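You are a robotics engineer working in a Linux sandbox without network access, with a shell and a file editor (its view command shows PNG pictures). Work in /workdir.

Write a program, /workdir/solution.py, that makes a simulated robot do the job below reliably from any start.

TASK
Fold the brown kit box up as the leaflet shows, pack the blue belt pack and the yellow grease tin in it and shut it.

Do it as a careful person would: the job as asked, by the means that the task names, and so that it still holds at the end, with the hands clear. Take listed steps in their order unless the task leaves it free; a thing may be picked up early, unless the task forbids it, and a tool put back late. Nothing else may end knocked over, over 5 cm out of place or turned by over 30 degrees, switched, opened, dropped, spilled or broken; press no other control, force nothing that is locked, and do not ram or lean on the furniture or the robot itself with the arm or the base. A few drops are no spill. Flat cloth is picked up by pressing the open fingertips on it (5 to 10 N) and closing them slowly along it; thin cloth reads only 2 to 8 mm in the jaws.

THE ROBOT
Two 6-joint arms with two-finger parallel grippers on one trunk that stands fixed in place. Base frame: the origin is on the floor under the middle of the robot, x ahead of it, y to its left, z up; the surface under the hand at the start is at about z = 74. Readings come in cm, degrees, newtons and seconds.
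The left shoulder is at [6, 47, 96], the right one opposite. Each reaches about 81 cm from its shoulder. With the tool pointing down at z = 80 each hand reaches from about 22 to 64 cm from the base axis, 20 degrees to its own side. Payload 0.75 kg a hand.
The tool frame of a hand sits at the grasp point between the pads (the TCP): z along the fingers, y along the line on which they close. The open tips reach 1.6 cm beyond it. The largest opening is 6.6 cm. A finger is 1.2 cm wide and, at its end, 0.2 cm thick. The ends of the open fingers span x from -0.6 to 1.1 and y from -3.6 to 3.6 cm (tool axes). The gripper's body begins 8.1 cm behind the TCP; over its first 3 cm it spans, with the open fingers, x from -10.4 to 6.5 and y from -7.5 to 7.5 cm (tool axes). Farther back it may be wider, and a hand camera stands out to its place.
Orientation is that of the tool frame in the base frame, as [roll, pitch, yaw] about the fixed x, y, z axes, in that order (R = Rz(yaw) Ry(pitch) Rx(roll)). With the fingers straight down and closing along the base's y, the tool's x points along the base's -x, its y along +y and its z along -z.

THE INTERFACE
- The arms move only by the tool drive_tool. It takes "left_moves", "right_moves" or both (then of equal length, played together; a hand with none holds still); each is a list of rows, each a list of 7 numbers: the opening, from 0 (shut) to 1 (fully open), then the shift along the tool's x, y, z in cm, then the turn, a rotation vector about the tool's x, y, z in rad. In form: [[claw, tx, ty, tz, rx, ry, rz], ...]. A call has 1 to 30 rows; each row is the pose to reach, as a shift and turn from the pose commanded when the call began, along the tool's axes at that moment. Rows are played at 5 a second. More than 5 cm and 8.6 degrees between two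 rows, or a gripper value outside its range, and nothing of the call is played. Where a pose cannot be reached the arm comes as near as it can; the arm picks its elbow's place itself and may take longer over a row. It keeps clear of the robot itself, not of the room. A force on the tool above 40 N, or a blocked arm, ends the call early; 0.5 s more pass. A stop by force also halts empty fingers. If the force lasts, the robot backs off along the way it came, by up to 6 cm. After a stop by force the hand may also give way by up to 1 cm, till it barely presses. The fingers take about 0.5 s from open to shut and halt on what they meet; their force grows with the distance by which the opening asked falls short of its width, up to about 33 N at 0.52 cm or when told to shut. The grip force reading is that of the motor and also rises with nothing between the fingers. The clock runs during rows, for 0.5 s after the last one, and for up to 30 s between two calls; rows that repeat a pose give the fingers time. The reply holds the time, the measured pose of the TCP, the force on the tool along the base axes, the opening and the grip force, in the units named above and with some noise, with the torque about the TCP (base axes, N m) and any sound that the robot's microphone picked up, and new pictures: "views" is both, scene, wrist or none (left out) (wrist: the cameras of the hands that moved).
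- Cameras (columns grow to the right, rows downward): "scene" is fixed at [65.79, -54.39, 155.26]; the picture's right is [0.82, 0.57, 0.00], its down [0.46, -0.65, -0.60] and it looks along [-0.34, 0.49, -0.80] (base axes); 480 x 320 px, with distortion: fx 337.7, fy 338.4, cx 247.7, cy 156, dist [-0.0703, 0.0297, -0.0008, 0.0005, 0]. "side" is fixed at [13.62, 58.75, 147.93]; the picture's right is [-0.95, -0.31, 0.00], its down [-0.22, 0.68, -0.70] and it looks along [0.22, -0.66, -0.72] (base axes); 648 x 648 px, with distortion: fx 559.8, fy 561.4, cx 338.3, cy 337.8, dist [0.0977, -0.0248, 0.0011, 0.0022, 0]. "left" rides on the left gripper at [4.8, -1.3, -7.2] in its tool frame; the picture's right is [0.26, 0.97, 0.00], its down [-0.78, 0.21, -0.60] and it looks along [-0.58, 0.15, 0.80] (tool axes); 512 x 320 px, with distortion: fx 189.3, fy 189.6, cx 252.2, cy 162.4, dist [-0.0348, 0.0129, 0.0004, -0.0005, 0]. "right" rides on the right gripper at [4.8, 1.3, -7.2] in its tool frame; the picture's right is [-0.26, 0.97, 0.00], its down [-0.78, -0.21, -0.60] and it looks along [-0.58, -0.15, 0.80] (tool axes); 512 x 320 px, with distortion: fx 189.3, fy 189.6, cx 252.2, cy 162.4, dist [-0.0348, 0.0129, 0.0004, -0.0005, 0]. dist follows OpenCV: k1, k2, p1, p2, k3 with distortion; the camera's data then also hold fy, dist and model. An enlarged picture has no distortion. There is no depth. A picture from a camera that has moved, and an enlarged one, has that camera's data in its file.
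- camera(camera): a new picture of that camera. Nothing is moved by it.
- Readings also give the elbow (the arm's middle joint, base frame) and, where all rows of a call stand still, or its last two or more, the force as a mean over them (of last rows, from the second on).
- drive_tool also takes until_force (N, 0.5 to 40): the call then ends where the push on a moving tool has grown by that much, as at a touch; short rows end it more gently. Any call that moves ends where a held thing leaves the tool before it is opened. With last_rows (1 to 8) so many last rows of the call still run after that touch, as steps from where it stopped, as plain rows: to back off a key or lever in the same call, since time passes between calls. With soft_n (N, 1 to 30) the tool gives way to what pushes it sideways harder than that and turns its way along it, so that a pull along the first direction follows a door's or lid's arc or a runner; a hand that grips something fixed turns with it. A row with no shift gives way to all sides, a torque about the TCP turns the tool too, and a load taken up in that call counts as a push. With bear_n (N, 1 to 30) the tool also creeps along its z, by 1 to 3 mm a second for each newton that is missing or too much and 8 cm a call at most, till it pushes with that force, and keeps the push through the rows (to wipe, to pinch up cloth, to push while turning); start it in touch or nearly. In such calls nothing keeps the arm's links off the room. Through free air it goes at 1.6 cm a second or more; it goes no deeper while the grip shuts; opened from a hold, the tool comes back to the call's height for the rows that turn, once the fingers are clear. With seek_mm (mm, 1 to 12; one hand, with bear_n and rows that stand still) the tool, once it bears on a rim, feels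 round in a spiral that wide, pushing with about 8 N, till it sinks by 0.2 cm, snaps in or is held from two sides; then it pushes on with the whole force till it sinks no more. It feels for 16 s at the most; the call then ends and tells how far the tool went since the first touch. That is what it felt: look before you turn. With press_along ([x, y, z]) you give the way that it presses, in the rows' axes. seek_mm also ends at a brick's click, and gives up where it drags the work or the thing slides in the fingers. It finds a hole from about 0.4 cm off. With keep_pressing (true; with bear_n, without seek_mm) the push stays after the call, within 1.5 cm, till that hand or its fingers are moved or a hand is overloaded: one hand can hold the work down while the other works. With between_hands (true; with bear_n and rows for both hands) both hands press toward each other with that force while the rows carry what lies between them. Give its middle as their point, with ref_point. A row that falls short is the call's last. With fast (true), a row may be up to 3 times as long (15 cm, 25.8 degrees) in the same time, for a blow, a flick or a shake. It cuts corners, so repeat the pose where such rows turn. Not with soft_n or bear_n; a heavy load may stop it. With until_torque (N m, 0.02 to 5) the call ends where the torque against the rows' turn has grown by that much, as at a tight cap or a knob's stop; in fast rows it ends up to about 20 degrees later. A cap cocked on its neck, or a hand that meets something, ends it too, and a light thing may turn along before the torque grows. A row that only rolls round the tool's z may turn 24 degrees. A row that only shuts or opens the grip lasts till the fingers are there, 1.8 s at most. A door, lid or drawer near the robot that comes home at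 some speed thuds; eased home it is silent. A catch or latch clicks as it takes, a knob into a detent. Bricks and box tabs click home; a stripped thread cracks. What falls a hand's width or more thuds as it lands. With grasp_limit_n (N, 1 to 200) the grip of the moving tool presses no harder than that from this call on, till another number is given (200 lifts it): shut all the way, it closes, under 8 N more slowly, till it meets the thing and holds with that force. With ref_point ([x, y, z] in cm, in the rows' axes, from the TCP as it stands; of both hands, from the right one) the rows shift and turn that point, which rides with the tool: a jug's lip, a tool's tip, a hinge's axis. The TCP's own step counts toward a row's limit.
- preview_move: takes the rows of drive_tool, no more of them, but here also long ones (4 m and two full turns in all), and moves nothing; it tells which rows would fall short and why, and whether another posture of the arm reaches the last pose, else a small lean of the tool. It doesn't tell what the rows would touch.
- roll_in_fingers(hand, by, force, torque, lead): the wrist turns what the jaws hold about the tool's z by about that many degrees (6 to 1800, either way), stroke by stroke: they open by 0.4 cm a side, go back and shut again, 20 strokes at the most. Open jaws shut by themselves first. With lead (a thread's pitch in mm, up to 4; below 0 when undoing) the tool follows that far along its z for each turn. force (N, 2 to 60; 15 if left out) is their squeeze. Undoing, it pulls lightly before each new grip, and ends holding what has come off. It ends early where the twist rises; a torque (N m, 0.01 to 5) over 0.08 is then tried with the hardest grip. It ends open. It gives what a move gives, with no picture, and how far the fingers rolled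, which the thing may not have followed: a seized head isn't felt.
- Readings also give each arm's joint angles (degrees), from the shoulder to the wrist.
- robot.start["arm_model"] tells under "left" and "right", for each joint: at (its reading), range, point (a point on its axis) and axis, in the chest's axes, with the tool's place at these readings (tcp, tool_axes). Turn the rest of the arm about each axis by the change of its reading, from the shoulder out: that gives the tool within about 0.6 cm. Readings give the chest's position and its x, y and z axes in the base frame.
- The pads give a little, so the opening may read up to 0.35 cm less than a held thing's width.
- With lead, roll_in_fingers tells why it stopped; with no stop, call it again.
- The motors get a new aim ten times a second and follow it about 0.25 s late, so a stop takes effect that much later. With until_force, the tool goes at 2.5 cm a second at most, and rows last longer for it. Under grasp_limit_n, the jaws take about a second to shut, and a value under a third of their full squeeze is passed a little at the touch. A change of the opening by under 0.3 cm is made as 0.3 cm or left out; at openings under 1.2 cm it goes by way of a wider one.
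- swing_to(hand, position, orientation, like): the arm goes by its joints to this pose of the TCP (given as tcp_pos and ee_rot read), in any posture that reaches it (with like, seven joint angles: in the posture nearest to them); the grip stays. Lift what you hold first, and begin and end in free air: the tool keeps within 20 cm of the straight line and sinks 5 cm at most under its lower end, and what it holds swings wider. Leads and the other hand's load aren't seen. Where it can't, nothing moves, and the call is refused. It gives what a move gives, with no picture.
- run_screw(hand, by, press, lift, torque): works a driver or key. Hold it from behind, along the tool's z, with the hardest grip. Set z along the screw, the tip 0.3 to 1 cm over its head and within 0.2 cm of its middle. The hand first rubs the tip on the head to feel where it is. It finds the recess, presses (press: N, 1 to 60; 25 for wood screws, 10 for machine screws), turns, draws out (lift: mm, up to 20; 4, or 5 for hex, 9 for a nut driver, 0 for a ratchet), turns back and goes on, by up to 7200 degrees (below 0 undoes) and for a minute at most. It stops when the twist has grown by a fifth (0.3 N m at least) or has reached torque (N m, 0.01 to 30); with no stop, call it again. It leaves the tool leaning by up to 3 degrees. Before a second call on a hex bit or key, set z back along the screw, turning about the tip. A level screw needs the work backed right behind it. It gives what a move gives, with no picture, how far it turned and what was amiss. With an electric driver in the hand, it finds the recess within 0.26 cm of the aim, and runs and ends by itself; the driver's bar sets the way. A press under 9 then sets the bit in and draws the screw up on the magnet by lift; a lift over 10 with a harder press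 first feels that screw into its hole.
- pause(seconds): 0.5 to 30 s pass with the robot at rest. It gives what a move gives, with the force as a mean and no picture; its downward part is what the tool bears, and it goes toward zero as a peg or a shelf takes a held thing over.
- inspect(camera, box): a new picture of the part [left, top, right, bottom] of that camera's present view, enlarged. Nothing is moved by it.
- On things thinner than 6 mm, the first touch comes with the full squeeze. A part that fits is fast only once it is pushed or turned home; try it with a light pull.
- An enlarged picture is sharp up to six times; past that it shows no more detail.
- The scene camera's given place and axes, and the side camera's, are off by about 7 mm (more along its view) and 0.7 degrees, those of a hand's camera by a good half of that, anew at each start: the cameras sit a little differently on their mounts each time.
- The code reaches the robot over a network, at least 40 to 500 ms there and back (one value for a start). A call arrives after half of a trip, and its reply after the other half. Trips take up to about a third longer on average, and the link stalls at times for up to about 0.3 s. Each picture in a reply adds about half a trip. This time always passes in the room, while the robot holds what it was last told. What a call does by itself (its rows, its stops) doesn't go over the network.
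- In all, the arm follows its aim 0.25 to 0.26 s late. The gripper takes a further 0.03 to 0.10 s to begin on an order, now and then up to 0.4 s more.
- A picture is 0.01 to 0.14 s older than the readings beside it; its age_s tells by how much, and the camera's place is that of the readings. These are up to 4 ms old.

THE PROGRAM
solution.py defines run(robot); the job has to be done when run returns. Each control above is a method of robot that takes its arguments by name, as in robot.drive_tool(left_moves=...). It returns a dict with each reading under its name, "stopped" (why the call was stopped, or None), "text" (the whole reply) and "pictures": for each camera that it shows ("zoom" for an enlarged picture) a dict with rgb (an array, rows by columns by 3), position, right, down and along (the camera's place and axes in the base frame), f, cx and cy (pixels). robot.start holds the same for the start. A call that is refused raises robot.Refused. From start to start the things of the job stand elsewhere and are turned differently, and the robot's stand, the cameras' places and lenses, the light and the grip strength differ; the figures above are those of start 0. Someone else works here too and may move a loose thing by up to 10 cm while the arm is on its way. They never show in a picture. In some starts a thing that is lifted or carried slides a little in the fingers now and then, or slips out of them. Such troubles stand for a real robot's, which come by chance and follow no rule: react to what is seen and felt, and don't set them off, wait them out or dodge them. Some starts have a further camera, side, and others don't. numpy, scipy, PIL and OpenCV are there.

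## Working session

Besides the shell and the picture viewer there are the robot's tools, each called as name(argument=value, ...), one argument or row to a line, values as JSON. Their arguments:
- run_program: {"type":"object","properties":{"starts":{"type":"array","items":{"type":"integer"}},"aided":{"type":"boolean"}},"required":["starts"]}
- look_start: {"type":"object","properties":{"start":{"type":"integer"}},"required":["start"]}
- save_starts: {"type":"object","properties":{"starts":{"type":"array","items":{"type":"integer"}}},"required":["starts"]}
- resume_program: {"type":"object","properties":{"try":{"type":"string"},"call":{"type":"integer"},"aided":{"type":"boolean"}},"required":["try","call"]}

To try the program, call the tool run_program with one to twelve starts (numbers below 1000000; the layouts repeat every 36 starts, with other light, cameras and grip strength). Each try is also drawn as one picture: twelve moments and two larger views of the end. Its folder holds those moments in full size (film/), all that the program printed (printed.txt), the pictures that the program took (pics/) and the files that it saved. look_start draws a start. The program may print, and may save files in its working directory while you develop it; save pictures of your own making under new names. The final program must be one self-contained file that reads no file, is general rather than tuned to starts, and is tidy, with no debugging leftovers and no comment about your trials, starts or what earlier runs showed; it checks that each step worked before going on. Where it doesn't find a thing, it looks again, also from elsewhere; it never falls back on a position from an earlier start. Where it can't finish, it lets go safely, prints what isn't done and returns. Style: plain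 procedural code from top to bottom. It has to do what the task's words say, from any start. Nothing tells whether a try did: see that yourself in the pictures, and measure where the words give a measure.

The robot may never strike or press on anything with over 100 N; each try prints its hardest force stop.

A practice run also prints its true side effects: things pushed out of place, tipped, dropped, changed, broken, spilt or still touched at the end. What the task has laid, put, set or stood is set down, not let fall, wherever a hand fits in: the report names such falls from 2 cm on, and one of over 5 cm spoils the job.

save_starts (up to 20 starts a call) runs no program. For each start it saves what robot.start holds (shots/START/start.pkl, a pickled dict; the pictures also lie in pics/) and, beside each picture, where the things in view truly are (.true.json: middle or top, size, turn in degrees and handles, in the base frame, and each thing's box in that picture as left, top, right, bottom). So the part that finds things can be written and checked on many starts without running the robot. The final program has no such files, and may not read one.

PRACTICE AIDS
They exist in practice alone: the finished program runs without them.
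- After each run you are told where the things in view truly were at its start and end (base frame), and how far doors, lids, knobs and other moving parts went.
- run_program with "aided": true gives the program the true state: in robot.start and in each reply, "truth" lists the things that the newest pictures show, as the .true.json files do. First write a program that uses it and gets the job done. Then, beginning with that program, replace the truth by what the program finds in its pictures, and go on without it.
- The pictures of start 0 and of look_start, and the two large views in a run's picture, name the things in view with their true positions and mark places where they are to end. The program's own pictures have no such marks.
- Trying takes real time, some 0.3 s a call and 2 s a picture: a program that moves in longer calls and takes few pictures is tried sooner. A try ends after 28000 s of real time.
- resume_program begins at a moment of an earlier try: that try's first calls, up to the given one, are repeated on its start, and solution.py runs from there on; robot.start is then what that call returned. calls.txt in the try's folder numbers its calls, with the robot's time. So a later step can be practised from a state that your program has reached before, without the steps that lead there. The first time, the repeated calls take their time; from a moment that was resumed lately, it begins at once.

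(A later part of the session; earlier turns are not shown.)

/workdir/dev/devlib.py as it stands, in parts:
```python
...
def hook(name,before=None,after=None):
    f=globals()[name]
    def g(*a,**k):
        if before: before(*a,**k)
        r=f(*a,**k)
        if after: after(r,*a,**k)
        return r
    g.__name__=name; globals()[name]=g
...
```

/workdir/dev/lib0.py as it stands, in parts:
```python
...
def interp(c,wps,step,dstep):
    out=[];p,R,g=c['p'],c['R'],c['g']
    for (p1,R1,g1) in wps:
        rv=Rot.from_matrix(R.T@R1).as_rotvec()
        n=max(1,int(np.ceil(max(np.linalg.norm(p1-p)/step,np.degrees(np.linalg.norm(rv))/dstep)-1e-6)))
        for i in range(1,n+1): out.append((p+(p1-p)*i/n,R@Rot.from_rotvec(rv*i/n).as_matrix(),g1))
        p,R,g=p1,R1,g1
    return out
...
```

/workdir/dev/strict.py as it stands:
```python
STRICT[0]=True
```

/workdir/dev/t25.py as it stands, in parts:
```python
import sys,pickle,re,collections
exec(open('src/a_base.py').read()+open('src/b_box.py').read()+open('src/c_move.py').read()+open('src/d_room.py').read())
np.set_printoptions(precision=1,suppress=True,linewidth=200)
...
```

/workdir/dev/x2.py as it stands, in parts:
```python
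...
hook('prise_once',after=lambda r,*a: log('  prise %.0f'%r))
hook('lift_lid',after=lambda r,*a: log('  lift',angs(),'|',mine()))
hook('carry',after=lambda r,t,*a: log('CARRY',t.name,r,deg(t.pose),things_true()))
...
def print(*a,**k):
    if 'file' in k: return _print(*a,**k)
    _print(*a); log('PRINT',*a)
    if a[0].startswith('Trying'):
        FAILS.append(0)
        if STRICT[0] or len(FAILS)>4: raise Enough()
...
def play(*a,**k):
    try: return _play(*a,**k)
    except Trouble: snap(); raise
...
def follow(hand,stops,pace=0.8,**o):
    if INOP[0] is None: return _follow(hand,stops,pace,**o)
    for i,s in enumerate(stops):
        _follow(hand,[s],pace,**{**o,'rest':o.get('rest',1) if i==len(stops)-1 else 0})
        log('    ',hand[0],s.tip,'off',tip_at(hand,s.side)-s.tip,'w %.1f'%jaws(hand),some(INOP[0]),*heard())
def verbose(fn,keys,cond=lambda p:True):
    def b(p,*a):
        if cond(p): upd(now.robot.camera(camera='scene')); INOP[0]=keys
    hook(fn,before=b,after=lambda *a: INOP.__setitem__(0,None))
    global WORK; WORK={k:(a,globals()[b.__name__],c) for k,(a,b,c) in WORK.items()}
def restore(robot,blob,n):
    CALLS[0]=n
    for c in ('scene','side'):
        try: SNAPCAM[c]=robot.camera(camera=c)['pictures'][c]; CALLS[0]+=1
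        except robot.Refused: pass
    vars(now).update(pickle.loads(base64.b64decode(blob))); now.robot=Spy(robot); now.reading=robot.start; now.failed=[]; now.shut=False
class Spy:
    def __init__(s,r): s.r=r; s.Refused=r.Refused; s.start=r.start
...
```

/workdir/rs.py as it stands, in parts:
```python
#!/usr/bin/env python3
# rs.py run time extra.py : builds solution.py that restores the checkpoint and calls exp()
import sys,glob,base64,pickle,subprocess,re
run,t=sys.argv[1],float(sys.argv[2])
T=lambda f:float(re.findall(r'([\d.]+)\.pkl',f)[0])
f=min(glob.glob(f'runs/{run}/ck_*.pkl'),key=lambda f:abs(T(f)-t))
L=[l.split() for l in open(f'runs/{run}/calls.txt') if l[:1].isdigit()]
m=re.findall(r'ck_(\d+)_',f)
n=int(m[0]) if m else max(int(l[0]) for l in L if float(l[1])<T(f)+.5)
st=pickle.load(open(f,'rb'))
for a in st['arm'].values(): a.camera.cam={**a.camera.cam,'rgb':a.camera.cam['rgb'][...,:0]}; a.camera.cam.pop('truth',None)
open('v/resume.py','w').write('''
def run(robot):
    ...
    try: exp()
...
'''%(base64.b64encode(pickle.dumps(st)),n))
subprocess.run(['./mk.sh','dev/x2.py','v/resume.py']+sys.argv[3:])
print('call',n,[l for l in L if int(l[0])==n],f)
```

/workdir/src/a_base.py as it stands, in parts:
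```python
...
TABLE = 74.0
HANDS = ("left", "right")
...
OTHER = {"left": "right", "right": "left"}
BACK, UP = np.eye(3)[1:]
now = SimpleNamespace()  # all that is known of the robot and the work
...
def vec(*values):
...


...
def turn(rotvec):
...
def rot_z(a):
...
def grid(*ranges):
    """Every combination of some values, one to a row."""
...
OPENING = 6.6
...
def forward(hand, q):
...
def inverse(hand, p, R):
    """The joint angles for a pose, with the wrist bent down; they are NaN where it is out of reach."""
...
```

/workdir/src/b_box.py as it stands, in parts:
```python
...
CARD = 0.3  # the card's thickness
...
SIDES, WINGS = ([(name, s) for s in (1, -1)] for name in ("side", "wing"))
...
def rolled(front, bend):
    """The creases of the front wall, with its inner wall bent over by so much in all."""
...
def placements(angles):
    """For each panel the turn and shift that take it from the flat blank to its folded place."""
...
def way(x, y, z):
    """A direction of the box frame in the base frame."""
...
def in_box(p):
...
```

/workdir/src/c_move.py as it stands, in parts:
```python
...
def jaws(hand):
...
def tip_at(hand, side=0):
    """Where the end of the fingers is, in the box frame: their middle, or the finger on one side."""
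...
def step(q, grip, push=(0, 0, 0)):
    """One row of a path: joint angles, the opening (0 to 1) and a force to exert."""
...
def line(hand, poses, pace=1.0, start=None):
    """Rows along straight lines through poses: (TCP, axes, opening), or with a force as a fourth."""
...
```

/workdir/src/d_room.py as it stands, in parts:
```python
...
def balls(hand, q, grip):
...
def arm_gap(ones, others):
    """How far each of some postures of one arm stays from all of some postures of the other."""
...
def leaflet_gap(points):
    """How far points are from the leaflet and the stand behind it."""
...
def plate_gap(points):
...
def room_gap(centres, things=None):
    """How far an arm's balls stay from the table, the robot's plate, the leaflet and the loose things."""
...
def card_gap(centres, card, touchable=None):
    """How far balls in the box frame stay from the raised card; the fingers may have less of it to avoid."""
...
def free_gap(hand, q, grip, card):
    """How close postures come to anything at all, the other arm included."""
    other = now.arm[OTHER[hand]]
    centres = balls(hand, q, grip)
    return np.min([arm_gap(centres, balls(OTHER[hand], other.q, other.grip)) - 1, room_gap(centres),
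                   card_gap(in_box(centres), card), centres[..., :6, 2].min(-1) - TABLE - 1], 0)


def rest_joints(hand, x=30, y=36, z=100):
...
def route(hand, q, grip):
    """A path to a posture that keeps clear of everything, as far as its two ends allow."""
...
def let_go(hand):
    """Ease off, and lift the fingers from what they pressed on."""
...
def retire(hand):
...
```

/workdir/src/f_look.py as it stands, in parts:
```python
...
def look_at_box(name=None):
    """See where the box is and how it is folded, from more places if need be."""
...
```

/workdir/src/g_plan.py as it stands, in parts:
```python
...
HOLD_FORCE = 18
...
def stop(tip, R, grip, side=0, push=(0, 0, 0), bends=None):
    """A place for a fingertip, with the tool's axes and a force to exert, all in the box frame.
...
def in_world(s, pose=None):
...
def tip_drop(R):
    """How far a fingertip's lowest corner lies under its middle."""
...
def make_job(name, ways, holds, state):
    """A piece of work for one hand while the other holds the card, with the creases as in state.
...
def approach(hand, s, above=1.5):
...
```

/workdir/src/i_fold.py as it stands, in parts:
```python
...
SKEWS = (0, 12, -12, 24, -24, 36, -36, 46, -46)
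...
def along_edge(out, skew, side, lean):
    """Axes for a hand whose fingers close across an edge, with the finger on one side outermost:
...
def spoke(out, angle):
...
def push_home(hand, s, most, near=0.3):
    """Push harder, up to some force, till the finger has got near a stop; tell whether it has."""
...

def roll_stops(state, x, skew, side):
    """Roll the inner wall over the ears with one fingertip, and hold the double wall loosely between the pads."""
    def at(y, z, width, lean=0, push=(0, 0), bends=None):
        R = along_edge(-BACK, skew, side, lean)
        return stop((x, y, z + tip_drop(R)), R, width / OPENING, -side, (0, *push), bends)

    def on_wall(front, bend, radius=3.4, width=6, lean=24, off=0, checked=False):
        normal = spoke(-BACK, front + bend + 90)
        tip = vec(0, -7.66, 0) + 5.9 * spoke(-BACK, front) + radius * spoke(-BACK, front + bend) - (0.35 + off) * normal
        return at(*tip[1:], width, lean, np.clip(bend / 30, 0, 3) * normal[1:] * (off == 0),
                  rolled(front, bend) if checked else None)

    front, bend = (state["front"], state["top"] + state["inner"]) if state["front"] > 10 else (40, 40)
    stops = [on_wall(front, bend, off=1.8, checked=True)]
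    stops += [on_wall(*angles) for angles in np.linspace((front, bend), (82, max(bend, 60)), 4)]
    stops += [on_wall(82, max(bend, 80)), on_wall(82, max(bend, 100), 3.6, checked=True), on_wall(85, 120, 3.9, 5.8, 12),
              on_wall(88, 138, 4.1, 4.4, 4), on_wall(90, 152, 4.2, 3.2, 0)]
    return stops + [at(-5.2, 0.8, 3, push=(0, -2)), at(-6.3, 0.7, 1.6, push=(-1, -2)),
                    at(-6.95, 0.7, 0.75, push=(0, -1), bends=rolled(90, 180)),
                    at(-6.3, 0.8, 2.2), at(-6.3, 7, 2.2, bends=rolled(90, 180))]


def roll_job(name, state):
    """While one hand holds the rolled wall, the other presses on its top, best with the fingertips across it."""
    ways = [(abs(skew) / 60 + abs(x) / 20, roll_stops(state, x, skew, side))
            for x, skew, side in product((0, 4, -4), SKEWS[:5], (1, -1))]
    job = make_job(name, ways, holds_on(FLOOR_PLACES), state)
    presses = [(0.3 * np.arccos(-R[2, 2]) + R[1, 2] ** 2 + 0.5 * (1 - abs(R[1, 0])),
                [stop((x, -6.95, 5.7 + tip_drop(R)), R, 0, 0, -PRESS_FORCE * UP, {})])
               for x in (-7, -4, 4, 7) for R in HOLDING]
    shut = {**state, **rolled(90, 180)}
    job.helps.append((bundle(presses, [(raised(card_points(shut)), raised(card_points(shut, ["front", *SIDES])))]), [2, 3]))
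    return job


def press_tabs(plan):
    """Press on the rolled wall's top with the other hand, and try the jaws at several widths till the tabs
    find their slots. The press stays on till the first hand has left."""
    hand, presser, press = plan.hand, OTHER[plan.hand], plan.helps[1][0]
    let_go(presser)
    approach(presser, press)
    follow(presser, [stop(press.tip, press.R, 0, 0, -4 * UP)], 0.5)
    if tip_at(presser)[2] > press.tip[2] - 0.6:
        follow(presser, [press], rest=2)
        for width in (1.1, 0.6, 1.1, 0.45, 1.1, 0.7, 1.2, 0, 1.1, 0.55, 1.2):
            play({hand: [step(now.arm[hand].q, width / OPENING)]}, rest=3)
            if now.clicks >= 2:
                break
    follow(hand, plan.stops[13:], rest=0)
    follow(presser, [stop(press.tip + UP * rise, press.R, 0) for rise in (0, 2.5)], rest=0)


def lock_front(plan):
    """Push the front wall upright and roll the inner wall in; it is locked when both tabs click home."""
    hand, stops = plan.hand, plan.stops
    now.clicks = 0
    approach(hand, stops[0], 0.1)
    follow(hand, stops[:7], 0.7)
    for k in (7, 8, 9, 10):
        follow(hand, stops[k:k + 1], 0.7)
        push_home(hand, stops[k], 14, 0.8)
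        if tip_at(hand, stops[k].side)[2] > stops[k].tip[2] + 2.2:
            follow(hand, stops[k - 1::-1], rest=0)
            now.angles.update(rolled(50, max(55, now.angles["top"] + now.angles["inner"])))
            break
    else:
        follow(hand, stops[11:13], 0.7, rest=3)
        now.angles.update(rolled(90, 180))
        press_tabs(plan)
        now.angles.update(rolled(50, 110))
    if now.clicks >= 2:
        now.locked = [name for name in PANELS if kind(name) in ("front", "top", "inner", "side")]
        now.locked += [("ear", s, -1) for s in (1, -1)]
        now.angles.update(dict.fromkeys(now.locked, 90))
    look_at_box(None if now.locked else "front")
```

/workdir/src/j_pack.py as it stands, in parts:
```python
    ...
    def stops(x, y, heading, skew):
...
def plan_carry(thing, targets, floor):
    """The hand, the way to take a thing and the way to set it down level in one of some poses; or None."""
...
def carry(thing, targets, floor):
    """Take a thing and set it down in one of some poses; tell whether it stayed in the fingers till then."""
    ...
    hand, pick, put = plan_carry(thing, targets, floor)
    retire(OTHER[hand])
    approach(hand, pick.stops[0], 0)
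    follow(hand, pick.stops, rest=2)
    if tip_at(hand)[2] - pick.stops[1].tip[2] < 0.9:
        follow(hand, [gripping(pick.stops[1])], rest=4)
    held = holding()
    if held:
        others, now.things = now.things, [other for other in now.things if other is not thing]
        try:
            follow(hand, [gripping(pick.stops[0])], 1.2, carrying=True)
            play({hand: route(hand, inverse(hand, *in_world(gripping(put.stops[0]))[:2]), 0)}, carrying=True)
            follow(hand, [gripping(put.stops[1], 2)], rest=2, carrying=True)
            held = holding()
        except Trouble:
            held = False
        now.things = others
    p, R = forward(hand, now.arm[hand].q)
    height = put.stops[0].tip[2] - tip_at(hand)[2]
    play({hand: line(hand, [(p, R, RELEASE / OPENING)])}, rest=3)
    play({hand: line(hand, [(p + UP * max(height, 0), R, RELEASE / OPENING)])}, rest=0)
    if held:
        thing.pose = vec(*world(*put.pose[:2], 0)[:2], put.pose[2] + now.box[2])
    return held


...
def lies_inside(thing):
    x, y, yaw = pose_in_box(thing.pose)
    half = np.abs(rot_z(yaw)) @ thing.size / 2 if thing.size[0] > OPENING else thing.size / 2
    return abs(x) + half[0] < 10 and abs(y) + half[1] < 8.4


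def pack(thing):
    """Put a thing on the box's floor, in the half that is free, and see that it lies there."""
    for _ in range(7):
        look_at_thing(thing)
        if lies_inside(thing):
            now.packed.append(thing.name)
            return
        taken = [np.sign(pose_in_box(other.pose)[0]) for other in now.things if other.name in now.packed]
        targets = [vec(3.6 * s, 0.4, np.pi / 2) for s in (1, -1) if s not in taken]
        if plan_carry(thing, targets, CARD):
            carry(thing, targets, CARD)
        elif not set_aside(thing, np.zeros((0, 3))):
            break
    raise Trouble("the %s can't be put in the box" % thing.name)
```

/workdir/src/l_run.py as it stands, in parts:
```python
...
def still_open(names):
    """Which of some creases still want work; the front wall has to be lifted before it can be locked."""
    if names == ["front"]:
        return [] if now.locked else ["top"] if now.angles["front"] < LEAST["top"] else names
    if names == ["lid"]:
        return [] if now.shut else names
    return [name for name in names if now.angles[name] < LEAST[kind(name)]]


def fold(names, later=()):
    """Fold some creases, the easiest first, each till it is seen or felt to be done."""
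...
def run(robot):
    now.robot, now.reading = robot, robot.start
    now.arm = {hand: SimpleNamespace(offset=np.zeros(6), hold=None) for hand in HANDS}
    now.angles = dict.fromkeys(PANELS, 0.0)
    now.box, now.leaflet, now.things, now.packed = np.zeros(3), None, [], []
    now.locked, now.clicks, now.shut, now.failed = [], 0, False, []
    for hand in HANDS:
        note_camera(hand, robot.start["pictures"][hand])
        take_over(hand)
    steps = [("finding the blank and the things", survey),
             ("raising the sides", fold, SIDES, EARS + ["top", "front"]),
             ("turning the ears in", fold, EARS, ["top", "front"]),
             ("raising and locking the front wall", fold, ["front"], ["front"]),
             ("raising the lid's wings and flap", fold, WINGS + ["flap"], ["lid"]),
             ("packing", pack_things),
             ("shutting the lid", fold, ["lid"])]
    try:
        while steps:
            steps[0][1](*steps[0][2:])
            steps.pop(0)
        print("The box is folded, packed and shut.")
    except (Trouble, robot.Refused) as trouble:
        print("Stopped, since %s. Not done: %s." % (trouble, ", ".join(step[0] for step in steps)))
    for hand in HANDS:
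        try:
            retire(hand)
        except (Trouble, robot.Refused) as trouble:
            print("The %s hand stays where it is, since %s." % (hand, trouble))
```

View /workdir/v/a.png

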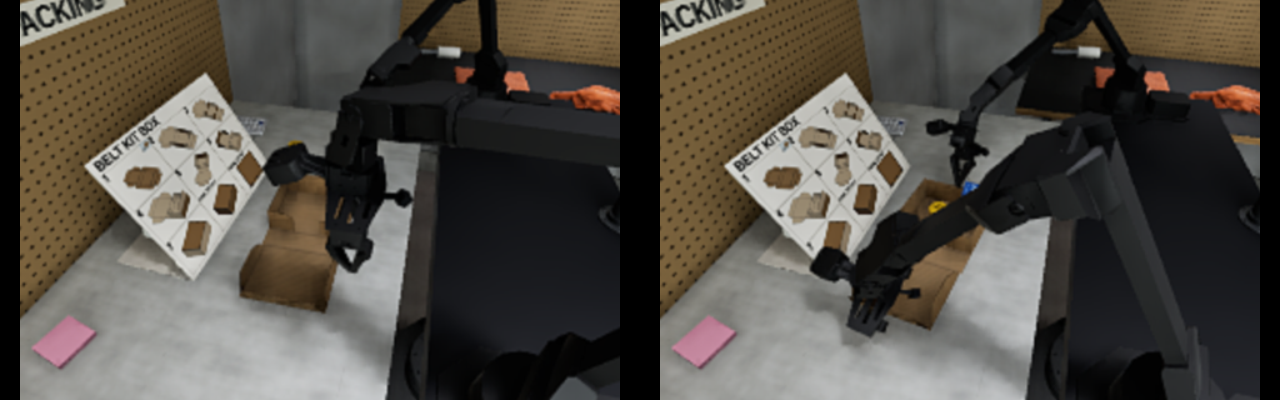

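```bash
cd /workdir; cat > dev/ck.py <<'P'
import glob,pickle,re
def load(run,t,g):
    for f in sorted(glob.glob('/workdir/src/[a-y]_*.py')): exec(compile(open(f).read(),f,'exec'),g)
    f=min(glob.glob(f'/workdir/runs/{run}/ck_*.pkl'),key=lambda f:abs(int(re.findall(r'(\d+)\.pkl',f)[0])-t))
    vars(g['now']).update(pickle.load(open(f,'rb'))); g['now'].failed=[]; g['np'].set_printoptions(precision=1,suppress=True,linewidth=200)
P
cat > /tmp/t.py <<'P'
import sys; sys.path.insert(0,'/workdir/dev'); import ck
ck.load('068_start3',1089,globals())
thing=now.things[0]; thing.pose=vec(39.95,-27.95,np.radians(117.94))
targets = [vec(3.6 * s, 0.4, np.pi / 2) for s in (1, -1)]
hand,pick,put=plan_carry(thing,targets,CARD)
now.arm['left'].q=rest_joints('left')
now.arm[hand].q=inverse(hand,*in_world(pick.stops[0])[:2]); now.arm[hand].grip=0
now.things=now.things[1:]
print(hand,pick.stops[0].R,put.stops[0].R)
path=route(hand, inverse(hand, *in_world(put.stops[0])[:2]), 0)
p0,R0,_,_=in_world(pick.stops[1])
corners=grid((-5,5),(-2.4,2.4),(0,))@rot_z(thing.pose[2]).T+vec(*thing.pose[:2],TABLE)
loc=(corners-p0)@R0
for r in path:
    p,R=forward(hand,r.q); c=in_box(p+loc@R.T); k=c[:,2].argmin(); print(np.degrees(r.q).round(),in_box(p),c[k])
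P
python3 /tmp/t.py
```

```text
right [[ 0.4 -0.9  0.2]
 [-0.8 -0.4 -0.4]
 [ 0.5  0.  -0.9]] [[ 0.   1.   0. ]
 [ 0.9 -0.   0.5]
 [ 0.5  0.  -0.9]]
[ 44.  24. 105. -29.  61. -51.] [ -7.  -29.8   9.9] [ -7.4 -35.8   7.7]
[ 44.  25. 104. -27.  61. -45.] [ -6.9 -28.9   9.7] [ -7.7 -34.7   7.2]
[ 44.  26. 102. -26.  61. -40.] [ -6.7 -28.    9.5] [ -8.1 -33.5   6.7]
[ 44.  27. 101. -24.  61. -34.] [ -6.6 -27.1   9.3] [ -8.4 -32.3   6.2]
[ 44.  27.  99. -22.  60. -28.] [ -6.5 -26.1   9.1] [ -8.7 -31.    5.7]
[ 44.  28.  98. -21.  60. -23.] [ -6.3 -25.2   8.9] [ -9.  -29.6   5.3]
[ 45.  29.  96. -19.  60. -17.] [ -6.2 -24.2   8.8] [ -9.2 -28.2   4.9]
[ 45.  30.  95. -17.  60. -11.] [ -6.  -23.2   8.6] [ -9.4 -26.7   4.5]
[ 45.  31.  94. -15.  59.  -6.] [ -5.9 -22.3   8.5] [ -9.6 -25.1   4.2]
[ 45.  31.  92. -14.  59.  -0.] [ -5.8 -21.3   8.4] [ -9.6 -23.6   3.9]
[ 45.  32.  91. -12.  59.   6.] [ -5.6 -20.3   8.3] [ -9.7 -22.    3.7]
[ 45.  33.  89. -10.  58.  11.] [ -5.5 -19.3   8.2] [ -9.7 -20.3   3.6]
[45. 34. 88. -8. 58. 17.] [ -5.4 -18.3   8.2] [ -9.6 -18.7   3.5]
[46. 34. 86. -7. 58. 22.] [ -5.2 -17.3   8.1] [ -9.5 -17.    3.4]
[46. 35. 85. -5. 58. 28.] [ -5.1 -16.3   8.1] [ -9.3 -15.4   3.4]
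[46. 36. 84. -3. 57. 34.] [ -5.  -15.4   8.1] [ -9.1 -13.8   3.5]
[46. 37. 82. -2. 57. 39.] [ -4.9 -14.4   8.1] [ -8.3 -17.    3.4]
[46. 38. 81.  0. 57. 45.] [ -4.8 -13.4   8.1] [ -8.5 -15.4   3.4]
[46. 38. 79.  2. 56. 51.] [ -4.7 -12.4   8.1] [ -8.7 -13.8   3.4]
[47. 39. 78.  4. 56. 56.] [ -4.5 -11.4   8.2] [ -8.8 -12.2   3.5]
[47. 40. 76.  5. 56. 62.] [ -4.4 -10.4   8.2] [ -8.8 -10.6   3.7]
[47. 41. 75.  7. 56. 68.] [-4.3 -9.5  8.3] [-8.8 -9.   3.8]
[47. 41. 74.  9. 55. 73.] [-4.3 -8.5  8.4] [-8.7 -7.4  4.1]
[47. 42. 72. 10. 55. 79.] [-4.2 -7.5  8.6] [-8.6 -5.8  4.4]
[47. 43. 71. 12. 55. 85.] [-4.1 -6.6  8.7] [-8.5 -4.2  4.7]
[47. 44. 69. 14. 54. 90.] [-4.  -5.6  8.8] [-8.2 -2.7  5.1]
[48. 44. 68. 16. 54. 96.] [-3.9 -4.7  9. ] [-8.  -1.2  5.6]
[ 48.  45.  66.  17.  54. 102.] [-3.8 -3.8  9.2] [-7.7  0.2  6.1]
[ 48.  46.  65.  19.  54. 107.] [-3.8 -2.8  9.4] [-7.3  1.6  6.6]
[ 48.  47.  63.  21.  53. 113.] [-3.7 -1.9  9.6] [-6.9  2.9  7.1]
[ 48.  48.  62.  23.  53. 119.] [-3.7 -1.   9.9] [-6.5  4.2  7.6]
[ 48.  48.  61.  24.  53. 124.] [-3.6 -0.1 10.1] [-6.   5.4  8.2]
```

```bash
cd /workdir; sed -n 36,50p runs/068_start9/log.txt | cut -c1-200; ./tx.sh 068_start9 1020 1150 "LW RW FL" | awk '{k=$3$4$5; if(k!=p|| n>0){print; n--} if(k!=p){n=1}; p=k}' | head -30
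```

```text
  868 PLAN flap l 1.9 (0,32.5) (-0.6,-0.1) 1 hold (-6,22.5) (0.3,0.6)
  891   prise 60
  906   read_box failed 46 left flap share 0.69 108 [72.   32.33]
  912 DONE flap FL=71/71 (45,-5,44) e(-0.2,0.0,0.8)
  912 SLIDE to (36,-4,-36)
  955   drag (40,-5,5) e(-0.5,0.4,0.8)
  986   drag (38,-5,-31) e(-0.3,0.2,0.9)
 1015   drag (37,-5,-33) e(-0.3,0.2,0.8)
 1015 PLAN w- l 3.0 (-14.1,21) (0.1,-0.4) 1 hold (6,16.5) (0.3,0.6)
 1054   prise 57
 1072 DONE w- LW=98/98 (37,-4,-35) e(-0.5,0.2,1.0)
 1072 SLIDE to (36,-4,0)
 1113   drag (36,-4,-11) e(-0.9,0.2,1.8)
 1144   drag (36,-4,-4) e(-0.5,0.2,1.1)
 1150   seen belt pack [ 51.53 -17.7   49.09] [ 16.19 -12.44  53.01]
1025 0/26 LW=1 RW=97 FL=70 | (4,-3,1) (-4,-7,3)
1027 0/4 LW=1 RW=97 FL=70 | (3,-1,1) (-5,-6,4)
1046 5/5 LW=9 RW=97 FL=70 | (-9,7,-6) (6,-4,16)
1048 3/3 LW=19 RW=97 FL=70 | (-8,8,-6) (7,-2,15)
1049 3/3 LW=29 RW=97 FL=70 | (-9,8,-4) (8,1,16)
1051 3/3 LW=40 RW=97 FL=70 | (-10,9,0) (5,-2,15)
1052 3/3 LW=59 RW=97 FL=70 | (-8,6,4) (8,1,16)
1054 6/6 LW=28 RW=97 FL=70 | (6,-2,-3) (0,-1,17)
1061 29/0 LW=172 RW=97 FL=70 | (-9,6,6) (0,-1,16)
1062 2/0 LW=172 RW=97 FL=70 | (-6,4,5) (-0,1,16)
1066 8/0 LW=98 RW=97 FL=70 | (6,-5,-2) (0,0,16)
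1072 23/0 LW=98 RW=97 FL=70 | (2,-12,2) (0,0,17)
1093 12/0 LW=98 RW=94 FL=70 | (-6,6,2) (4,2,0)
1094 4/0 LW=98 RW=94 FL=70 | (-4,4,7) (3,2,1)
1105 24/24 LW=76 RW=94 FL=70 | (9,-2,7) (0,4,8)
1107 6/0 LW=78 RW=94 FL=70 | (1,0,-4) (-0,5,8)
1110 0/6 LW=78 RW=94 FL=70 | (2,-1,-3) (5,6,-3)
```

```bash
cd /workdir; grep -n "front\|top" runs/068_start25/log.txt | cut -c1-170; ./tx.sh 068_start25 790 860 "FW WT IW LF RF"; echo; ./tx.sh 068_start25 520 545 "FW WT IW LF RF"
```

```text
21:  496 PLAN top r -0.2 (0,-19.7) (-0.2,0.1) -1 hold (0,5.5) (0.1,-0.7)
23:  528 DONE top FW=31/28 WT=5/30 IW=57/34 (33,3,-22) e(0.4,0.4,0.3)
24:  528 PLAN front r 2.2 (0,-14.9) (-0.4,0.4) 1 hold (0,5.5) (0.1,-0.7)
25:  544 PRINT Trying again, since a hand was stopped in row 2 (right hand): the force on the tool passed its limit at 42 N (the readings are from after the stop); the co
26:  550 PLAN top r 0.4 (0,-19.7) (-0.2,0.1) 1 hold (0,5.5) (0.1,-0.7)
27:  583 DONE top LS=90/92 RS=91/96 FW=35/30 IW=57/29 (34,6,-21) e(0.5,0.7,1.0)
31:  642 PLAN front r 1.8 (0,-15.3) (-0.2,0.4) 1 hold (0,5.5) (0.1,-0.5)
32:  708   read_box failed 43 left front share 0.96 135 [48.   40.   40.   -0.23]
33:  714 DONE front LS=84/92 FW=26/24 WT=6/40 IW=81/47 (36,-0,-15) e(0.2,0.4,-0.1)
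34:  714 PLAN top r 2.5 (0,-19.7) (0,0.1) -1 hold (0,5.5) (0,-0.3)
35:  750 DONE top LS=84/84 RS=89/91 FW=40/39 WT=6/21 IW=43/23 (36,-0,-15) e(0.5,0.7,-0.1)
38:  784 PLAN front r 2.4 (0,-14.9) (-0.2,0.4) 1 hold (0,5.5) (0.1,-0.7)
39:  856 FAILED front LS=91/84 LF=89/90 FW=52/45 WT=33/55 IW=68/55 (42,0,-14) e(0.6,1.1,0.3)
44:  960 PLAN front r 2.3 (0,-10.7) (0.2,0.4) -1 hold (0,5.5) (-0.1,-0.7)
45: 1032 DONE front LS=91/90 FW=90/90 WT=83/90 IW=96/90 (33,12,8) e(0.3,0.6,0.4)
73: 1485 PRINT Trying again, since a hand was stopped in row 23 (left hand): the force on the tool passed its limit at 40 N (the readings are from after the stop); the co
77: 1525 PRINT Trying again, since a hand was stopped in row 11 (left hand): the force on the tool passed its limit at 40 N (the readings are from after the stop); the co
792 15/0 LF=91 RF=91 FW=36 WT=6 IW=43 | (-3,2,3) (0,-1,3)
794 4/0 LF=91 RF=91 FW=36 WT=6 IW=43 | (-5,3,5) (0,-1,2)
795 5/0 LF=91 RF=91 FW=36 WT=6 IW=43 | (-4,3,20) (0,-0,1)
798 0/12 LF=91 RF=91 FW=36 WT=6 IW=43 | (-3,3,20) (-2,-4,1)
800 0/6 LF=91 RF=91 FW=36 WT=6 IW=43 | (-4,2,20) (0,1,3)
805 0/21 LF=91 RF=91 FW=74 WT=12 IW=97 | (-3,4,19) (-4,-4,3)
807 0/5 LF=91 RF=90 FW=78 WT=14 IW=109 | (-4,3,18) (-5,-4,5)
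808 0/4 LF=92 RF=92 FW=82 WT=14 IW=114 | (-2,2,18) (-4,-4,8)
809 0/2 LF=92 RF=91 FW=83 WT=14 IW=116 | (-2,2,19) (0,0,9)
810 0/3 LF=90 RF=90 FW=89 WT=15 IW=133 | (-3,2,20) (-5,-4,4)
812 0/4 LF=90 RF=90 FW=90 WT=15 IW=134 | (-2,4,18) (-2,-1,3)
814 0/5 LF=90 RF=90 FW=91 WT=41 IW=130 | (-2,1,17) (5,7,-7)
816 7/0 LF=90 RF=90 FW=90 WT=58 IW=122 | (6,-4,-5) (3,3,-4)
821 24/0 LF=90 RF=90 FW=90 WT=59 IW=120 | (-1,-1,2) (1,2,-3)
823 4/0 LF=90 RF=90 FW=90 WT=59 IW=120 | (0,0,1) (1,2,-1)
825 9/0 LF=90 RF=90 FW=90 WT=60 IW=120 | (0,-2,27) (0,-0,-5)
826 0/4 LF=90 RF=90 FW=90 WT=57 IW=119 | (1,-1,27) (6,7,1)
828 0/4 LF=90 RF=90 FW=90 WT=59 IW=121 | (-0,1,30) (-0,-1,0)
830 0/4 LF=90 RF=90 FW=90 WT=55 IW=122 | (0,1,28) (1,2,-2)
831 0/4 LF=90 RF=90 FW=90 WT=58 IW=121 | (0,-1,27) (4,5,-0)
834 0/4 LF=90 RF=90 FW=90 WT=56 IW=121 | (-0,-1,27) (-0,0,0)
835 0/4 LF=90 RF=90 FW=90 WT=58 IW=121 | (0,-0,28) (-2,-2,0)
837 0/4 LF=90 RF=90 FW=90 WT=56 IW=121 | (-2,1,27) (1,-1,-2)
838 0/4 LF=90 RF=90 FW=90 WT=58 IW=121 | (0,-0,27) (-6,-4,-0)
841 0/4 LF=90 RF=90 FW=90 WT=55 IW=122 | (-1,-0,28) (-5,-5,-1)
843 0/4 LF=90 RF=90 FW=90 WT=58 IW=121 | (1,-0,26) (2,3,2)
845 0/4 LF=90 RF=90 FW=90 WT=56 IW=121 | (0,-0,28) (-0,-0,-0)
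847 0/9 LF=89 RF=89 FW=83 WT=38 IW=94 | (0,-0,28) (4,4,-3)
850 12/0 LF=89 RF=89 FW=52 WT=33 IW=68 | (1,-0,-4) (7,6,-2)
856 24/0 LF=89 RF=89 FW=52 WT=33 IW=68 | (-4,9,-1) (4,5,-1)

526 0/25 LF=91 RF=91 FW=31 WT=5 IW=57 | (-2,3,20) (0,1,-4)
528 0/8 LF=91 RF=91 FW=31 WT=5 IW=57 | (-2,3,21) (4,5,-2)
530 1/0 LF=91 RF=91 FW=31 WT=5 IW=57 | (-5,6,20) (4,5,-1)
532 0/5 LF=91 RF=91 FW=31 WT=5 IW=57 | (-5,6,21) (0,0,3)
537 0/21 LF=91 RF=88 FW=32 WT=14 IW=113 | (-4,7,20) (-11,-22,23)
538 0/5 LF=91 RF=87 FW=31 WT=14 IW=114 | (-4,7,21) (-10,-18,20)
539 0/2 LF=91 RF=87 FW=31 WT=14 IW=114 | (-4,7,21) (-10,-19,22)
540 0/2 LF=91 RF=87 FW=31 WT=14 IW=114 | (-4,8,21) (-10,-23,24)
541 0/2 LF=91 RF=88 FW=31 WT=14 IW=114 | (-5,6,21) (-8,-22,26)
542 0/2 LF=91 RF=88 FW=31 WT=14 IW=114 | (-5,7,21) (-10,-25,28)
543 0/5 LF=91 RF=88 FW=30 WT=11 IW=113 | (-2,2,4) (1,1,2) stopped in row 2 (right hand)
```

```bash
cd /workdir; cp -r src v/src_068; cat > src/k_lid.py <<'P'

# ---------------------------------------------------------------- shutting the lid

SWING = ((14, 0), (22, 2), (30, 5), (42, 7), (54, 8), (66, 9), (78, 10), (90, 11),
         (90, 24), (90, 36))  # the back wall's and the lid's creases on the way over
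TUCK = ((62, 68, 2.9), (62, 85, 2.9), (62, 102, 2.9), (62, 116, 2.9), (68, 116, 2.8), (73, 115, 2.6),
        (78, 113, 2.3))  # the lid's and the flap's creases on the way in, and how far from its fold the flap is pushed


def hoist_stops(skew, side):
    """Pinch the flap and lift the flat lid by it till the back wall's crease gives; then let it down again."""
    def at(angle, lean, width, rise=0, pull=0, checked=False):
        tip = vec(0, 7.65, CARD / 2) + 19.6 * spoke(BACK, angle) + (1.9 + rise) * spoke(BACK, 90 - lean)
        return stop(tip, along_edge(BACK, skew, side, lean), width / OPENING, 0, pull * spoke(BACK, angle),
                    {"back": angle, "flap": 90 - lean - angle} if checked else None)

    return ([at(0, 18, 5.5, 3.8), at(0, 18, 5.5, checked=True), at(0, 18, 0)]
            + [at(a, 18 - 0.6 * a, 0, 0, 3, a == 70) for a in range(10, 71, 10)]
            + [at(a, 18 - 0.6 * a, 0) for a in (58, 46, 34, 22)] + [at(20, 5, 3), at(20, 5, 3, 4.5)])


def under_lid(R, back, lid, force=1.0, checked=False):
    """Shut fingers behind the lid, some way down from the flap's fold. While the lid is flatter than
    the fingers lean, it is their side that carries the fold."""
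    (A, t), depth = placements({**now.angles, "back": back, "lid": lid})["lid"], np.interp(back, (22, 90), (4.2, 3.6))
    if back + lid < 63:
        tip = A @ vec(0, 27.36, 0) + t + 0.3 * BACK + depth * turn(vec(np.radians(21), 0, 0)) @ R[:, 2]
    else:
        tip = A @ vec(0, 27.36 - depth, -0.25) + t
    return stop(tip, R, 0, 0, force * spoke(BACK, back + lid + 90), {"back": back, "lid": lid} if checked else None)


def lid_stops(skew, side):
    """Once the lid stays up a little, the fingers get under it, swing it over and press it down."""
    R = along_edge(BACK, skew, side, 48)
    return (hoist_stops(skew, side) + [stop((0, 31, 2), R, 0, bends={"back": 20})]
            + [under_lid(R, back, lid, min(lid, 1), lid in (8, 24)) for back, lid in SWING]
            + [under_lid(R, 90, lid, 1.5, lid == 78) for lid in [row[0] for row in TUCK] + [82, 86, 90]])


def guide_stops(skew, side, lean):
    """The other hand holds the box by its front wall. Then it goes round the flap's edge, and pushes on
    the flap's face so that it passes behind that wall."""
    def on_flap(lid, flap, depth, off=0):
        A, t = placements({**now.angles, "back": 90, "lid": lid, "flap": flap})["flap"]
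        return stop(A @ vec(0, 27.25 + depth, -0.15 - off) + t, R, 0, 0, A[:, 2] * max(flap - 70, 0) / 14,
                    {} if (lid, flap, depth) == TUCK[3] else None)

    R = along_edge(-BACK, skew, side, lean)
    return ([stop((0, -7.3, 5.6 + tip_drop(R)), R, 0, 0, (0, 6, -HOLD_FORCE), {})]
            + [stop((0, y, z), R, 0, bends={} if z > 11 else None) for y, z in ((-7.5, 6.1), (-10, 8), (-11.5, 12))]
            + [on_flap(*TUCK[0], 2.2)] + [on_flap(*row) for row in TUCK] + [stop((0, -9.5, 8.3), R, 0)])


def lid_job(name, state):
    ways = [(abs(skew) / 40, lid_stops(skew, side)) for skew, side in product(SKEWS[:5], (1, -1))]
    holds = [(abs(skew) / 60 + (lean < 40) * 0.3, guide_stops(skew, side, lean))
             for skew, side, lean in product(SKEWS[:7], (1, -1), (34, 44))]
    job = make_job(name, ways, holds, state)
    job.helps[0][0].costs = dict.fromkeys(HANDS, vec(*(cost for cost, _ in holds)))  # these fingers are meant to touch
    return job


def hoist_lid(hand, stops):
    """Lift the flat lid by its flap, if the pads feel that, and see how the lid stands afterwards."""
    approach(hand, stops[0], 0.1)
    follow(hand, stops[:3], rest=3)
    if jaws(hand) > 0.08:
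        follow(hand, stops[3:], 1.0, rest=0)
        now.angles["back"] = 20
    else:
        follow(hand, stops[1::-1], rest=0)
    look_at_box("back")


def press_lid(hand, stops):
    """Press the lid down bit by bit, as long as it gives; tell whether it went all the way."""
    for s in stops:
        follow(hand, [s], 0.5, rest=2)
        push_home(hand, s, 6, 0.3 if s is stops[-1] else 0.6)
        down = tip_at(hand)[2] - s.tip[2] < 0.7
        if not down:
            break
    follow(hand, [stop(s.tip + 3 * UP, s.R, 0)], 0.3)
    return down


def shut_lid(plan):
    """Swing the lid over, steer its flap in and press it down, and see whether it stays shut."""
    hand, guide = plan.hand, OTHER[plan.hand]
    if now.angles["back"] < 13:
        for name in WINGS:
            look_at_box(name)
        if still_open(WINGS):
            return
        hoist_lid(hand, plan.stops[:16])
    if now.angles["back"] < 13 or not now.arm[guide].hold:
        return
    passed = sum(back + lid < now.angles["back"] + now.angles["lid"] - 22 for back, lid in SWING[:-1])
    swing, lowering, steering = plan.stops[17 + passed:27], plan.stops[27:], plan.helps[0]
    entry = stop(swing[0].tip + 7 * BACK, swing[0].R, 0)
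    approach(hand, entry, 0.5)
    follow(hand, [entry] + swing, 1.0)
    now.arm[guide].hold = None
    follow(guide, steering[1:4], rest=0)
    follow(hand, lowering[:1], rest=0)
    follow(guide, steering[4:9], 0.5)
    for low, steer in zip(lowering[4:7], steering[9:12]):
        play({hand: line(hand, [in_world(low)], 0.5), guide: line(guide, [in_world(steer)], 0.5)})
    follow(guide, steering[12:], 0.5)
    down, flap = press_lid(hand, lowering[7:]), now.angles["flap"]
    now.angles.update(back=90, lid=90, flap=90)
    retire(guide)
    look_at_box("lid")
    now.shut = down and now.angles["lid"] > 84 and now.angles["back"] > 82
    now.angles["flap"] = 90 if now.shut else flap
P
python3 - <<'P'
import re
def sub(f,a,b):
    s=open(f).read(); assert s.count(a)==1,(f,a,s.count(a)); open(f,'w').write(s.replace(a,b))
sub('src/l_run.py','''    if names == ["lid"]:
        return [] if now.shut else names
''','''    if names == ["lid"]:
        return [] if now.shut else now.angles["back"] < 8 and still_open(WINGS) or names
''')
sub('src/l_run.py','SimpleNamespace(offset=np.zeros(6), hold=None)','SimpleNamespace(offset=np.zeros(6), hold=None, load=0)')
sub('src/d_room.py','''    """How close postures come to anything at all, the other arm included."""
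    other = now.arm[OTHER[hand]]
    centres = balls(hand, q, grip)
    return np.min([arm_gap(centres, balls(OTHER[hand], other.q, other.grip)) - 1, room_gap(centres),
                   card_gap(in_box(centres), card), centres[..., :6, 2].min(-1) - TABLE - 1], 0)
''','''    """How close postures come to anything at all, the other arm included; a load is a ball round the fingertips."""
    other = now.arm[OTHER[hand]]
    centres = balls(hand, q, grip)
    tips = (centres[..., 0, :] + centres[..., 3, :]) / 2
    at_tips = np.min([card.query(in_box(tips))[0], leaflet_gap(tips), plate_gap(tips), tips[..., 2] - TABLE - 1], 0)
    return np.min([arm_gap(centres, balls(OTHER[hand], other.q, other.grip)) - 1, room_gap(centres),
                   card_gap(in_box(centres), card), centres[..., :6, 2].min(-1) - TABLE - 1,
                   at_tips - now.arm[hand].load], 0)
''')
sub('src/j_pack.py','''        others, now.things = now.things, [other for other in now.things if other is not thing]
        try:''','''        others, now.things = now.things, [other for other in now.things if other is not thing]
        now.arm[hand].load = thing.size[0] / 2 + 1
        try:''')
sub('src/j_pack.py','''        now.things = others
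''','''        now.things, now.arm[hand].load = others, 0
''')
sub('src/j_pack.py','abs(x) + half[0] < 10 and abs(y) + half[1] < 8.4','abs(x) + half[0] < 9.5 and abs(y - 0.3) + half[1] < 7.3')
sub('src/j_pack.py','''            carry(thing, targets, CARD)
''','''            carry(thing, targets, CARD)
            look_at_box()
''')
s=open('src/i_fold.py').read()
a=s.index('def roll_stops'); b=s.index('def roll_job')
s=s[:a]+'''def roll_stops(state, x, skew, side):
    """Push the front wall upright by its top. While the outer finger keeps it so, the inner one rolls the inner
    wall over the ears; then the double wall is held loosely between the pads."""
    def at(y, z, width, lean=0, push=(0, 0), bends=None):
        R = along_edge(-BACK, skew, side, lean)
        return stop((x, y, z + tip_drop(R)), R, width / OPENING, -side, (0, *push), bends)

    def at_top(front, off=0, bends=None):
        _, y, z = vec(0, -7.9 - off, -1) + 5.3 * spoke(-BACK, front)
        return at(y, max(z, 0.9), 0.5, 28, (0, 0) if off else 2 * spoke(-BACK, front + 110)[1:], bends)

    front, bend = (state["front"], state["top"] + state["inner"]) if state["front"] > 10 else (40, 40)
    stops = [at_top(front, 2.4, rolled(front, bend))] + [at_top(a) for a in np.linspace(front, 85, 4)]
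    stops += [at(-8, 5.6, 2.4, 32, (2, 0)), at(-6.6, 6.3, 3.2, 32, (2, -1)), at(-4.7, 6, 4.3, 30, (1, -3), rolled(85, 95)),
              at(-4.4, 4.6, 4, 14, (-1, -3)), at(-4.8, 3.2, 3.5, 4, (-2, -2)), at(-5.3, 2.3, 3, 0, (-2, -1.5))]
    return stops + [at(-5.2, 0.8, 3, push=(0, -2)), at(-6.3, 0.7, 1.6, push=(-1, -2)),
                    at(-6.95, 0.7, 0.75, push=(0, -1), bends=rolled(90, 180)),
                    at(-6.3, 0.8, 2.2), at(-6.3, 7, 2.2, bends=rolled(90, 180))]


'''+s[b:]
a=s.index('def press_tabs'); b=s.index('    if now.clicks >= 2:\n        now.locked')
s=s[:a]+'''def press_tabs(plan):
    """Press on the rolled wall's top with the other hand, here and there across it, and try the jaws at several
    widths till the tabs find their slots. The press stays on till the first hand has left."""
    hand, presser, press = plan.hand, OTHER[plan.hand], plan.helps[1][0]
    let_go(presser)
    approach(presser, press)
    aside = tip_at(hand, plan.stops[13].side)[1] - plan.stops[13].tip[1]
    for shift in (0, 0.7, -0.7):
        tip = press.tip + (aside + shift) * BACK
        follow(presser, [stop(tip + 1.2 * UP, press.R, 0), stop(tip, press.R, 0, 0, -5 * UP)], 0.5)
        if tip_at(presser)[2] > tip[2] - 0.6:
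            follow(presser, [stop(tip, press.R, 0, 0, press.push)], rest=2)
            for width in (1.1, 0.6, 1.1, 0.45, 1.1, 0.7, 1.2, 0, 1.1, 0.6):
                if now.clicks < 2 and tip_at(presser)[2] > tip[2] - 1.2:
                    play({hand: [step(now.arm[hand].q, width / OPENING)]}, rest=3)
        if now.clicks >= 2:
            break
        follow(presser, [stop(tip + UP * rise, press.R, 0) for rise in (0, 1.2)], rest=0)
    follow(hand, plan.stops[14:], rest=0)
    follow(presser, [stop(tip + UP * rise, press.R, 0) for rise in (0.6, 2.5)], rest=0)


def lock_front(plan):
    """Push the front wall upright and roll the inner wall in; it is locked when both tabs click home."""
    hand, stops = plan.hand, plan.stops
    now.clicks = 0
    approach(hand, stops[0], 0.1)
    follow(hand, stops[:7], 0.7)
    for k in range(7, 12):
        follow(hand, stops[k:k + 1], 0.7)
        if tip_at(hand, stops[k].side)[2] > stops[k].tip[2] + 2.2:
            follow(hand, stops[k - 1:4:-1] + [stop(stops[5].tip + 4 * (UP - BACK), stops[5].R, 0.3)], rest=0)
            now.angles.update(rolled(50, max(55, now.angles["top"] + now.angles["inner"])))
            break
        push_home(hand, stops[k], 12, 0.8)
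    else:
        follow(hand, stops[12:14], 0.7, rest=3)
        now.angles.update(rolled(90, 180))
        press_tabs(plan)
        now.angles.update(rolled(50, 110))
'''+s[b:]
open('src/i_fold.py','w').write(s)
sub('dev/x2.py',"hook('lift_lid'","hook('hoist_lid'")
sub('dev/x2.py',"now.failed=[]; now.shut=False","now.failed=[]; now.shut=False\n    for a in now.arm.values(): a.load=0")
sub('dev/ck.py',"g['now'].failed=[];","g['now'].failed=[]; [setattr(a,'load',0) for a in g['now'].arm.values()];")
P
sed -i 's/^now.things=now.things\[1:\]/now.things=now.things[1:]; now.arm[hand].load=6/' /tmp/t.py; python3 /tmp/t.py | awk 'NR>6 && NR%3==0'
cat > dev/y6.py <<'P'
def exp():
    verbose('shut_lid','BW LID FL LW RW')
    fold(['lid'])
P
./rs.py 068_start32 962 dev/y6.py dev/strict.py
```

```text
[ 44.  25. 102. -24.  61. -34.] [ -6.7 -27.6  10. ] [ -8.6 -32.8   6.9]
[ 44.  27.  98. -19.  61. -17.] [ -6.4 -25.1  10.1] [ -9.5 -29.1   6.2]
[ 44.  28.  94. -14.  61.  -0.] [ -6.  -22.6  10.3] [ -9.9 -24.8   5.8]
[44. 29. 90. -9. 60. 17.] [ -5.6 -20.   10.6] [ -9.9 -20.3   5.9]
[44. 31. 87. -4. 60. 33.] [ -5.3 -17.4  11.2] [ -9.3 -15.8   6.6]
[45. 32. 83.  2. 60. 50.] [ -4.9 -14.8  11.9] [ -9.  -16.2   7.2]
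[45. 33. 79.  7. 59. 67.] [ -4.6 -12.2  12.8] [ -9.  -11.7   8.4]
[45. 35. 75. 12. 59. 84.] [-4.2 -9.6 13.9] [-8.6 -7.2 10. ]
[ 45.  36.  72.  17.  59. 101.] [-3.9 -7.1 15.2] [-7.7 -3.1 12. ]
[ 45.  37.  68.  22.  58. 118.] [-3.7 -4.7 16.7] [-6.5  0.5 14.4]
[ 47.  43.  64.  24.  55. 124.] [-3.6 -2.  13.7] [-6.   3.5 11.7]
call 380 [['380', '961.7', 's', 'camera']] runs/068_start32/ck_380_962.pkl
```

resume_program(
  try="068_start32",
  call=380,
  aided=true,
)

```text
start 32: the program ran to its end; ended at 1093 s after 73 calls; force stops 0; side effects: kit box flap is still touched; picture: runs/069_start32/film.png
truly, at the start (base frame, cm): brown kit box middle [34.8, 1.3, 74.1], turned 15.0 degrees; blue belt pack middle [35.4, -36.8, 75.0], turned 112.0 degrees; brown kit box inside top [34.8, 1.4, 74.3], turned 15.0 degrees; yellow grease tin middle [40.2, -22.2, 75.0], turned 121.0 degrees; brown kit box left side middle [23.4, -1.7, 74.1], turned to 0.0 degrees (shut 90.0, open 0.0); brown kit box left back ear middle [20.8, 8.2, 74.1], turned to 0.0 degrees (shut 90.0, open 0.0); brown kit box back wall middle [32.2, 11.3, 74.1], turned to -0.0 degrees (shut 90.0, open 0.0); brown kit box inner wall middle [39.0, -14.4, 74.1], turned to -0.0 degrees (shut 90.0, open 0.0); brown kit box left front ear middle [26.1, -11.7, 74.1], turned to -0.0 degrees (shut 90.0, open 0.0); brown kit box front wall middle [37.5, -8.7, 74.1], turned to -0.0 degrees (shut 90.0, open 0.0); brown kit box wall top middle [38.3, -11.6, 74.1], turned to -0.0 degrees (shut 90.0, open 0.0); brown kit box right side middle [46.3, 4.3, 74.1], turned to 0.0 degrees (shut 90.0, open 0.0); brown kit box left lid wing middle [19.3, 18.3, 74.1], turned to 0.0 degrees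 (shut 90.0, open 0.0); brown kit box lid middle [29.7, 20.7, 74.1], turned to 0.0 degrees (shut 90.0, open 0.0); brown kit box right back ear middle [43.6, 14.2, 74.1], turned to 0.0 degrees (shut 90.0, open 0.0); brown kit box right front ear middle [48.9, -5.6, 74.1], turned to -0.0 degrees (shut 90.0, open 0.0)
truly, at the end (base frame, cm): brown kit box middle [32.0, -3.7, 74.1], turned -14.0 degrees; blue belt pack middle [29.4, -0.8, 75.3], turned -104.0 degrees; brown kit box inside top [32.0, -3.5, 74.3], turned -14.0 degrees; yellow grease tin middle [37.0, 0.0, 75.3], turned 99.0 degrees; brown kit box lid flap middle [34.0, 4.3, 94.7], turned to 0.7 degrees (shut 90.0, open 0.0); brown kit box lid middle [34.4, 5.7, 85.5], turned to 46.1 degrees (shut 90.0, open 0.0); brown kit box left lid wing middle [25.5, 5.8, 85.5], turned to 92.2 degrees (shut 90.0, open 0.0); brown kit box right lid wing middle [42.0, 1.7, 85.5], turned to 98.7 degrees (shut 90.0, open 0.0); brown kit box left back ear middle [27.8, 5.0, 76.8], turned to 88.7 degrees (shut 90.0, open 0.0); brown kit box wall top middle [30.2, -10.8, 79.5], turned to 89.7 degrees (shut 90.0, open 0.0); brown kit box left front ear middle [24.2, -9.3, 76.8], turned to 89.6 degrees (shut 90.0, open 0.0); brown kit box back wall middle [34.3, 5.3, 76.3], turned to 53.0 degrees (shut 90.0, open 0.0); brown kit box left side middle [23.1, -1.5, 76.8], turned to 89.7 degrees (shut 90.0, open 0.0); brown kit box inner wall middle [30.3, -10.5, 76.8], turned to 89.5 degrees (shut 90.0, open 0.0); brown kit box front wall middle [30.1, -11.2, 76.8], turned to 89.5 degrees (shut 90.0, open 0.0); brown kit box right back ear middle [39.8, 1.9, 76.7], turned to 89.4 degrees (shut 90.0, open 0.0)
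truly, parts that move: brown kit box left side turns from 90 (shut) to 0 (open) degrees: 0 at the start, 0 to 161.4 on the way, 89.7 at the end; brown kit box left back ear turns from 90 (shut) to 0 (open) degrees: 0 at the start, -78.9 to 172 on the way, 88.7 at the end; brown kit box back wall turns from 90 (shut) to 0 (open) degrees: -0 at the start, -1.1 to 90.5 on the way, 53 at the end; brown kit box inner wall turns from 90 (shut) to 0 (open) degrees: -0 at the start, -0.1 to 110.1 on the way, 89.5 at the end; brown kit box left front ear turns from 90 (shut) to 0 (open) degrees: -0 at the start, -78.9 to 172 on the way, 89.6 at the end; brown kit box front wall turns from 90 (shut) to 0 (open) degrees: -0 at the start, -0 to 90.6 on the way, 89.5 at the end; brown kit box wall top turns from 90 (shut) to 0 (open) degrees: -0 at the start, -0 to 97 on the way, 89.7 at the end; brown kit box right side turns from 90 (shut) to 0 (open) degrees: 0 at the start, 0 to 160.6 on the way, 91.1 at the end
```

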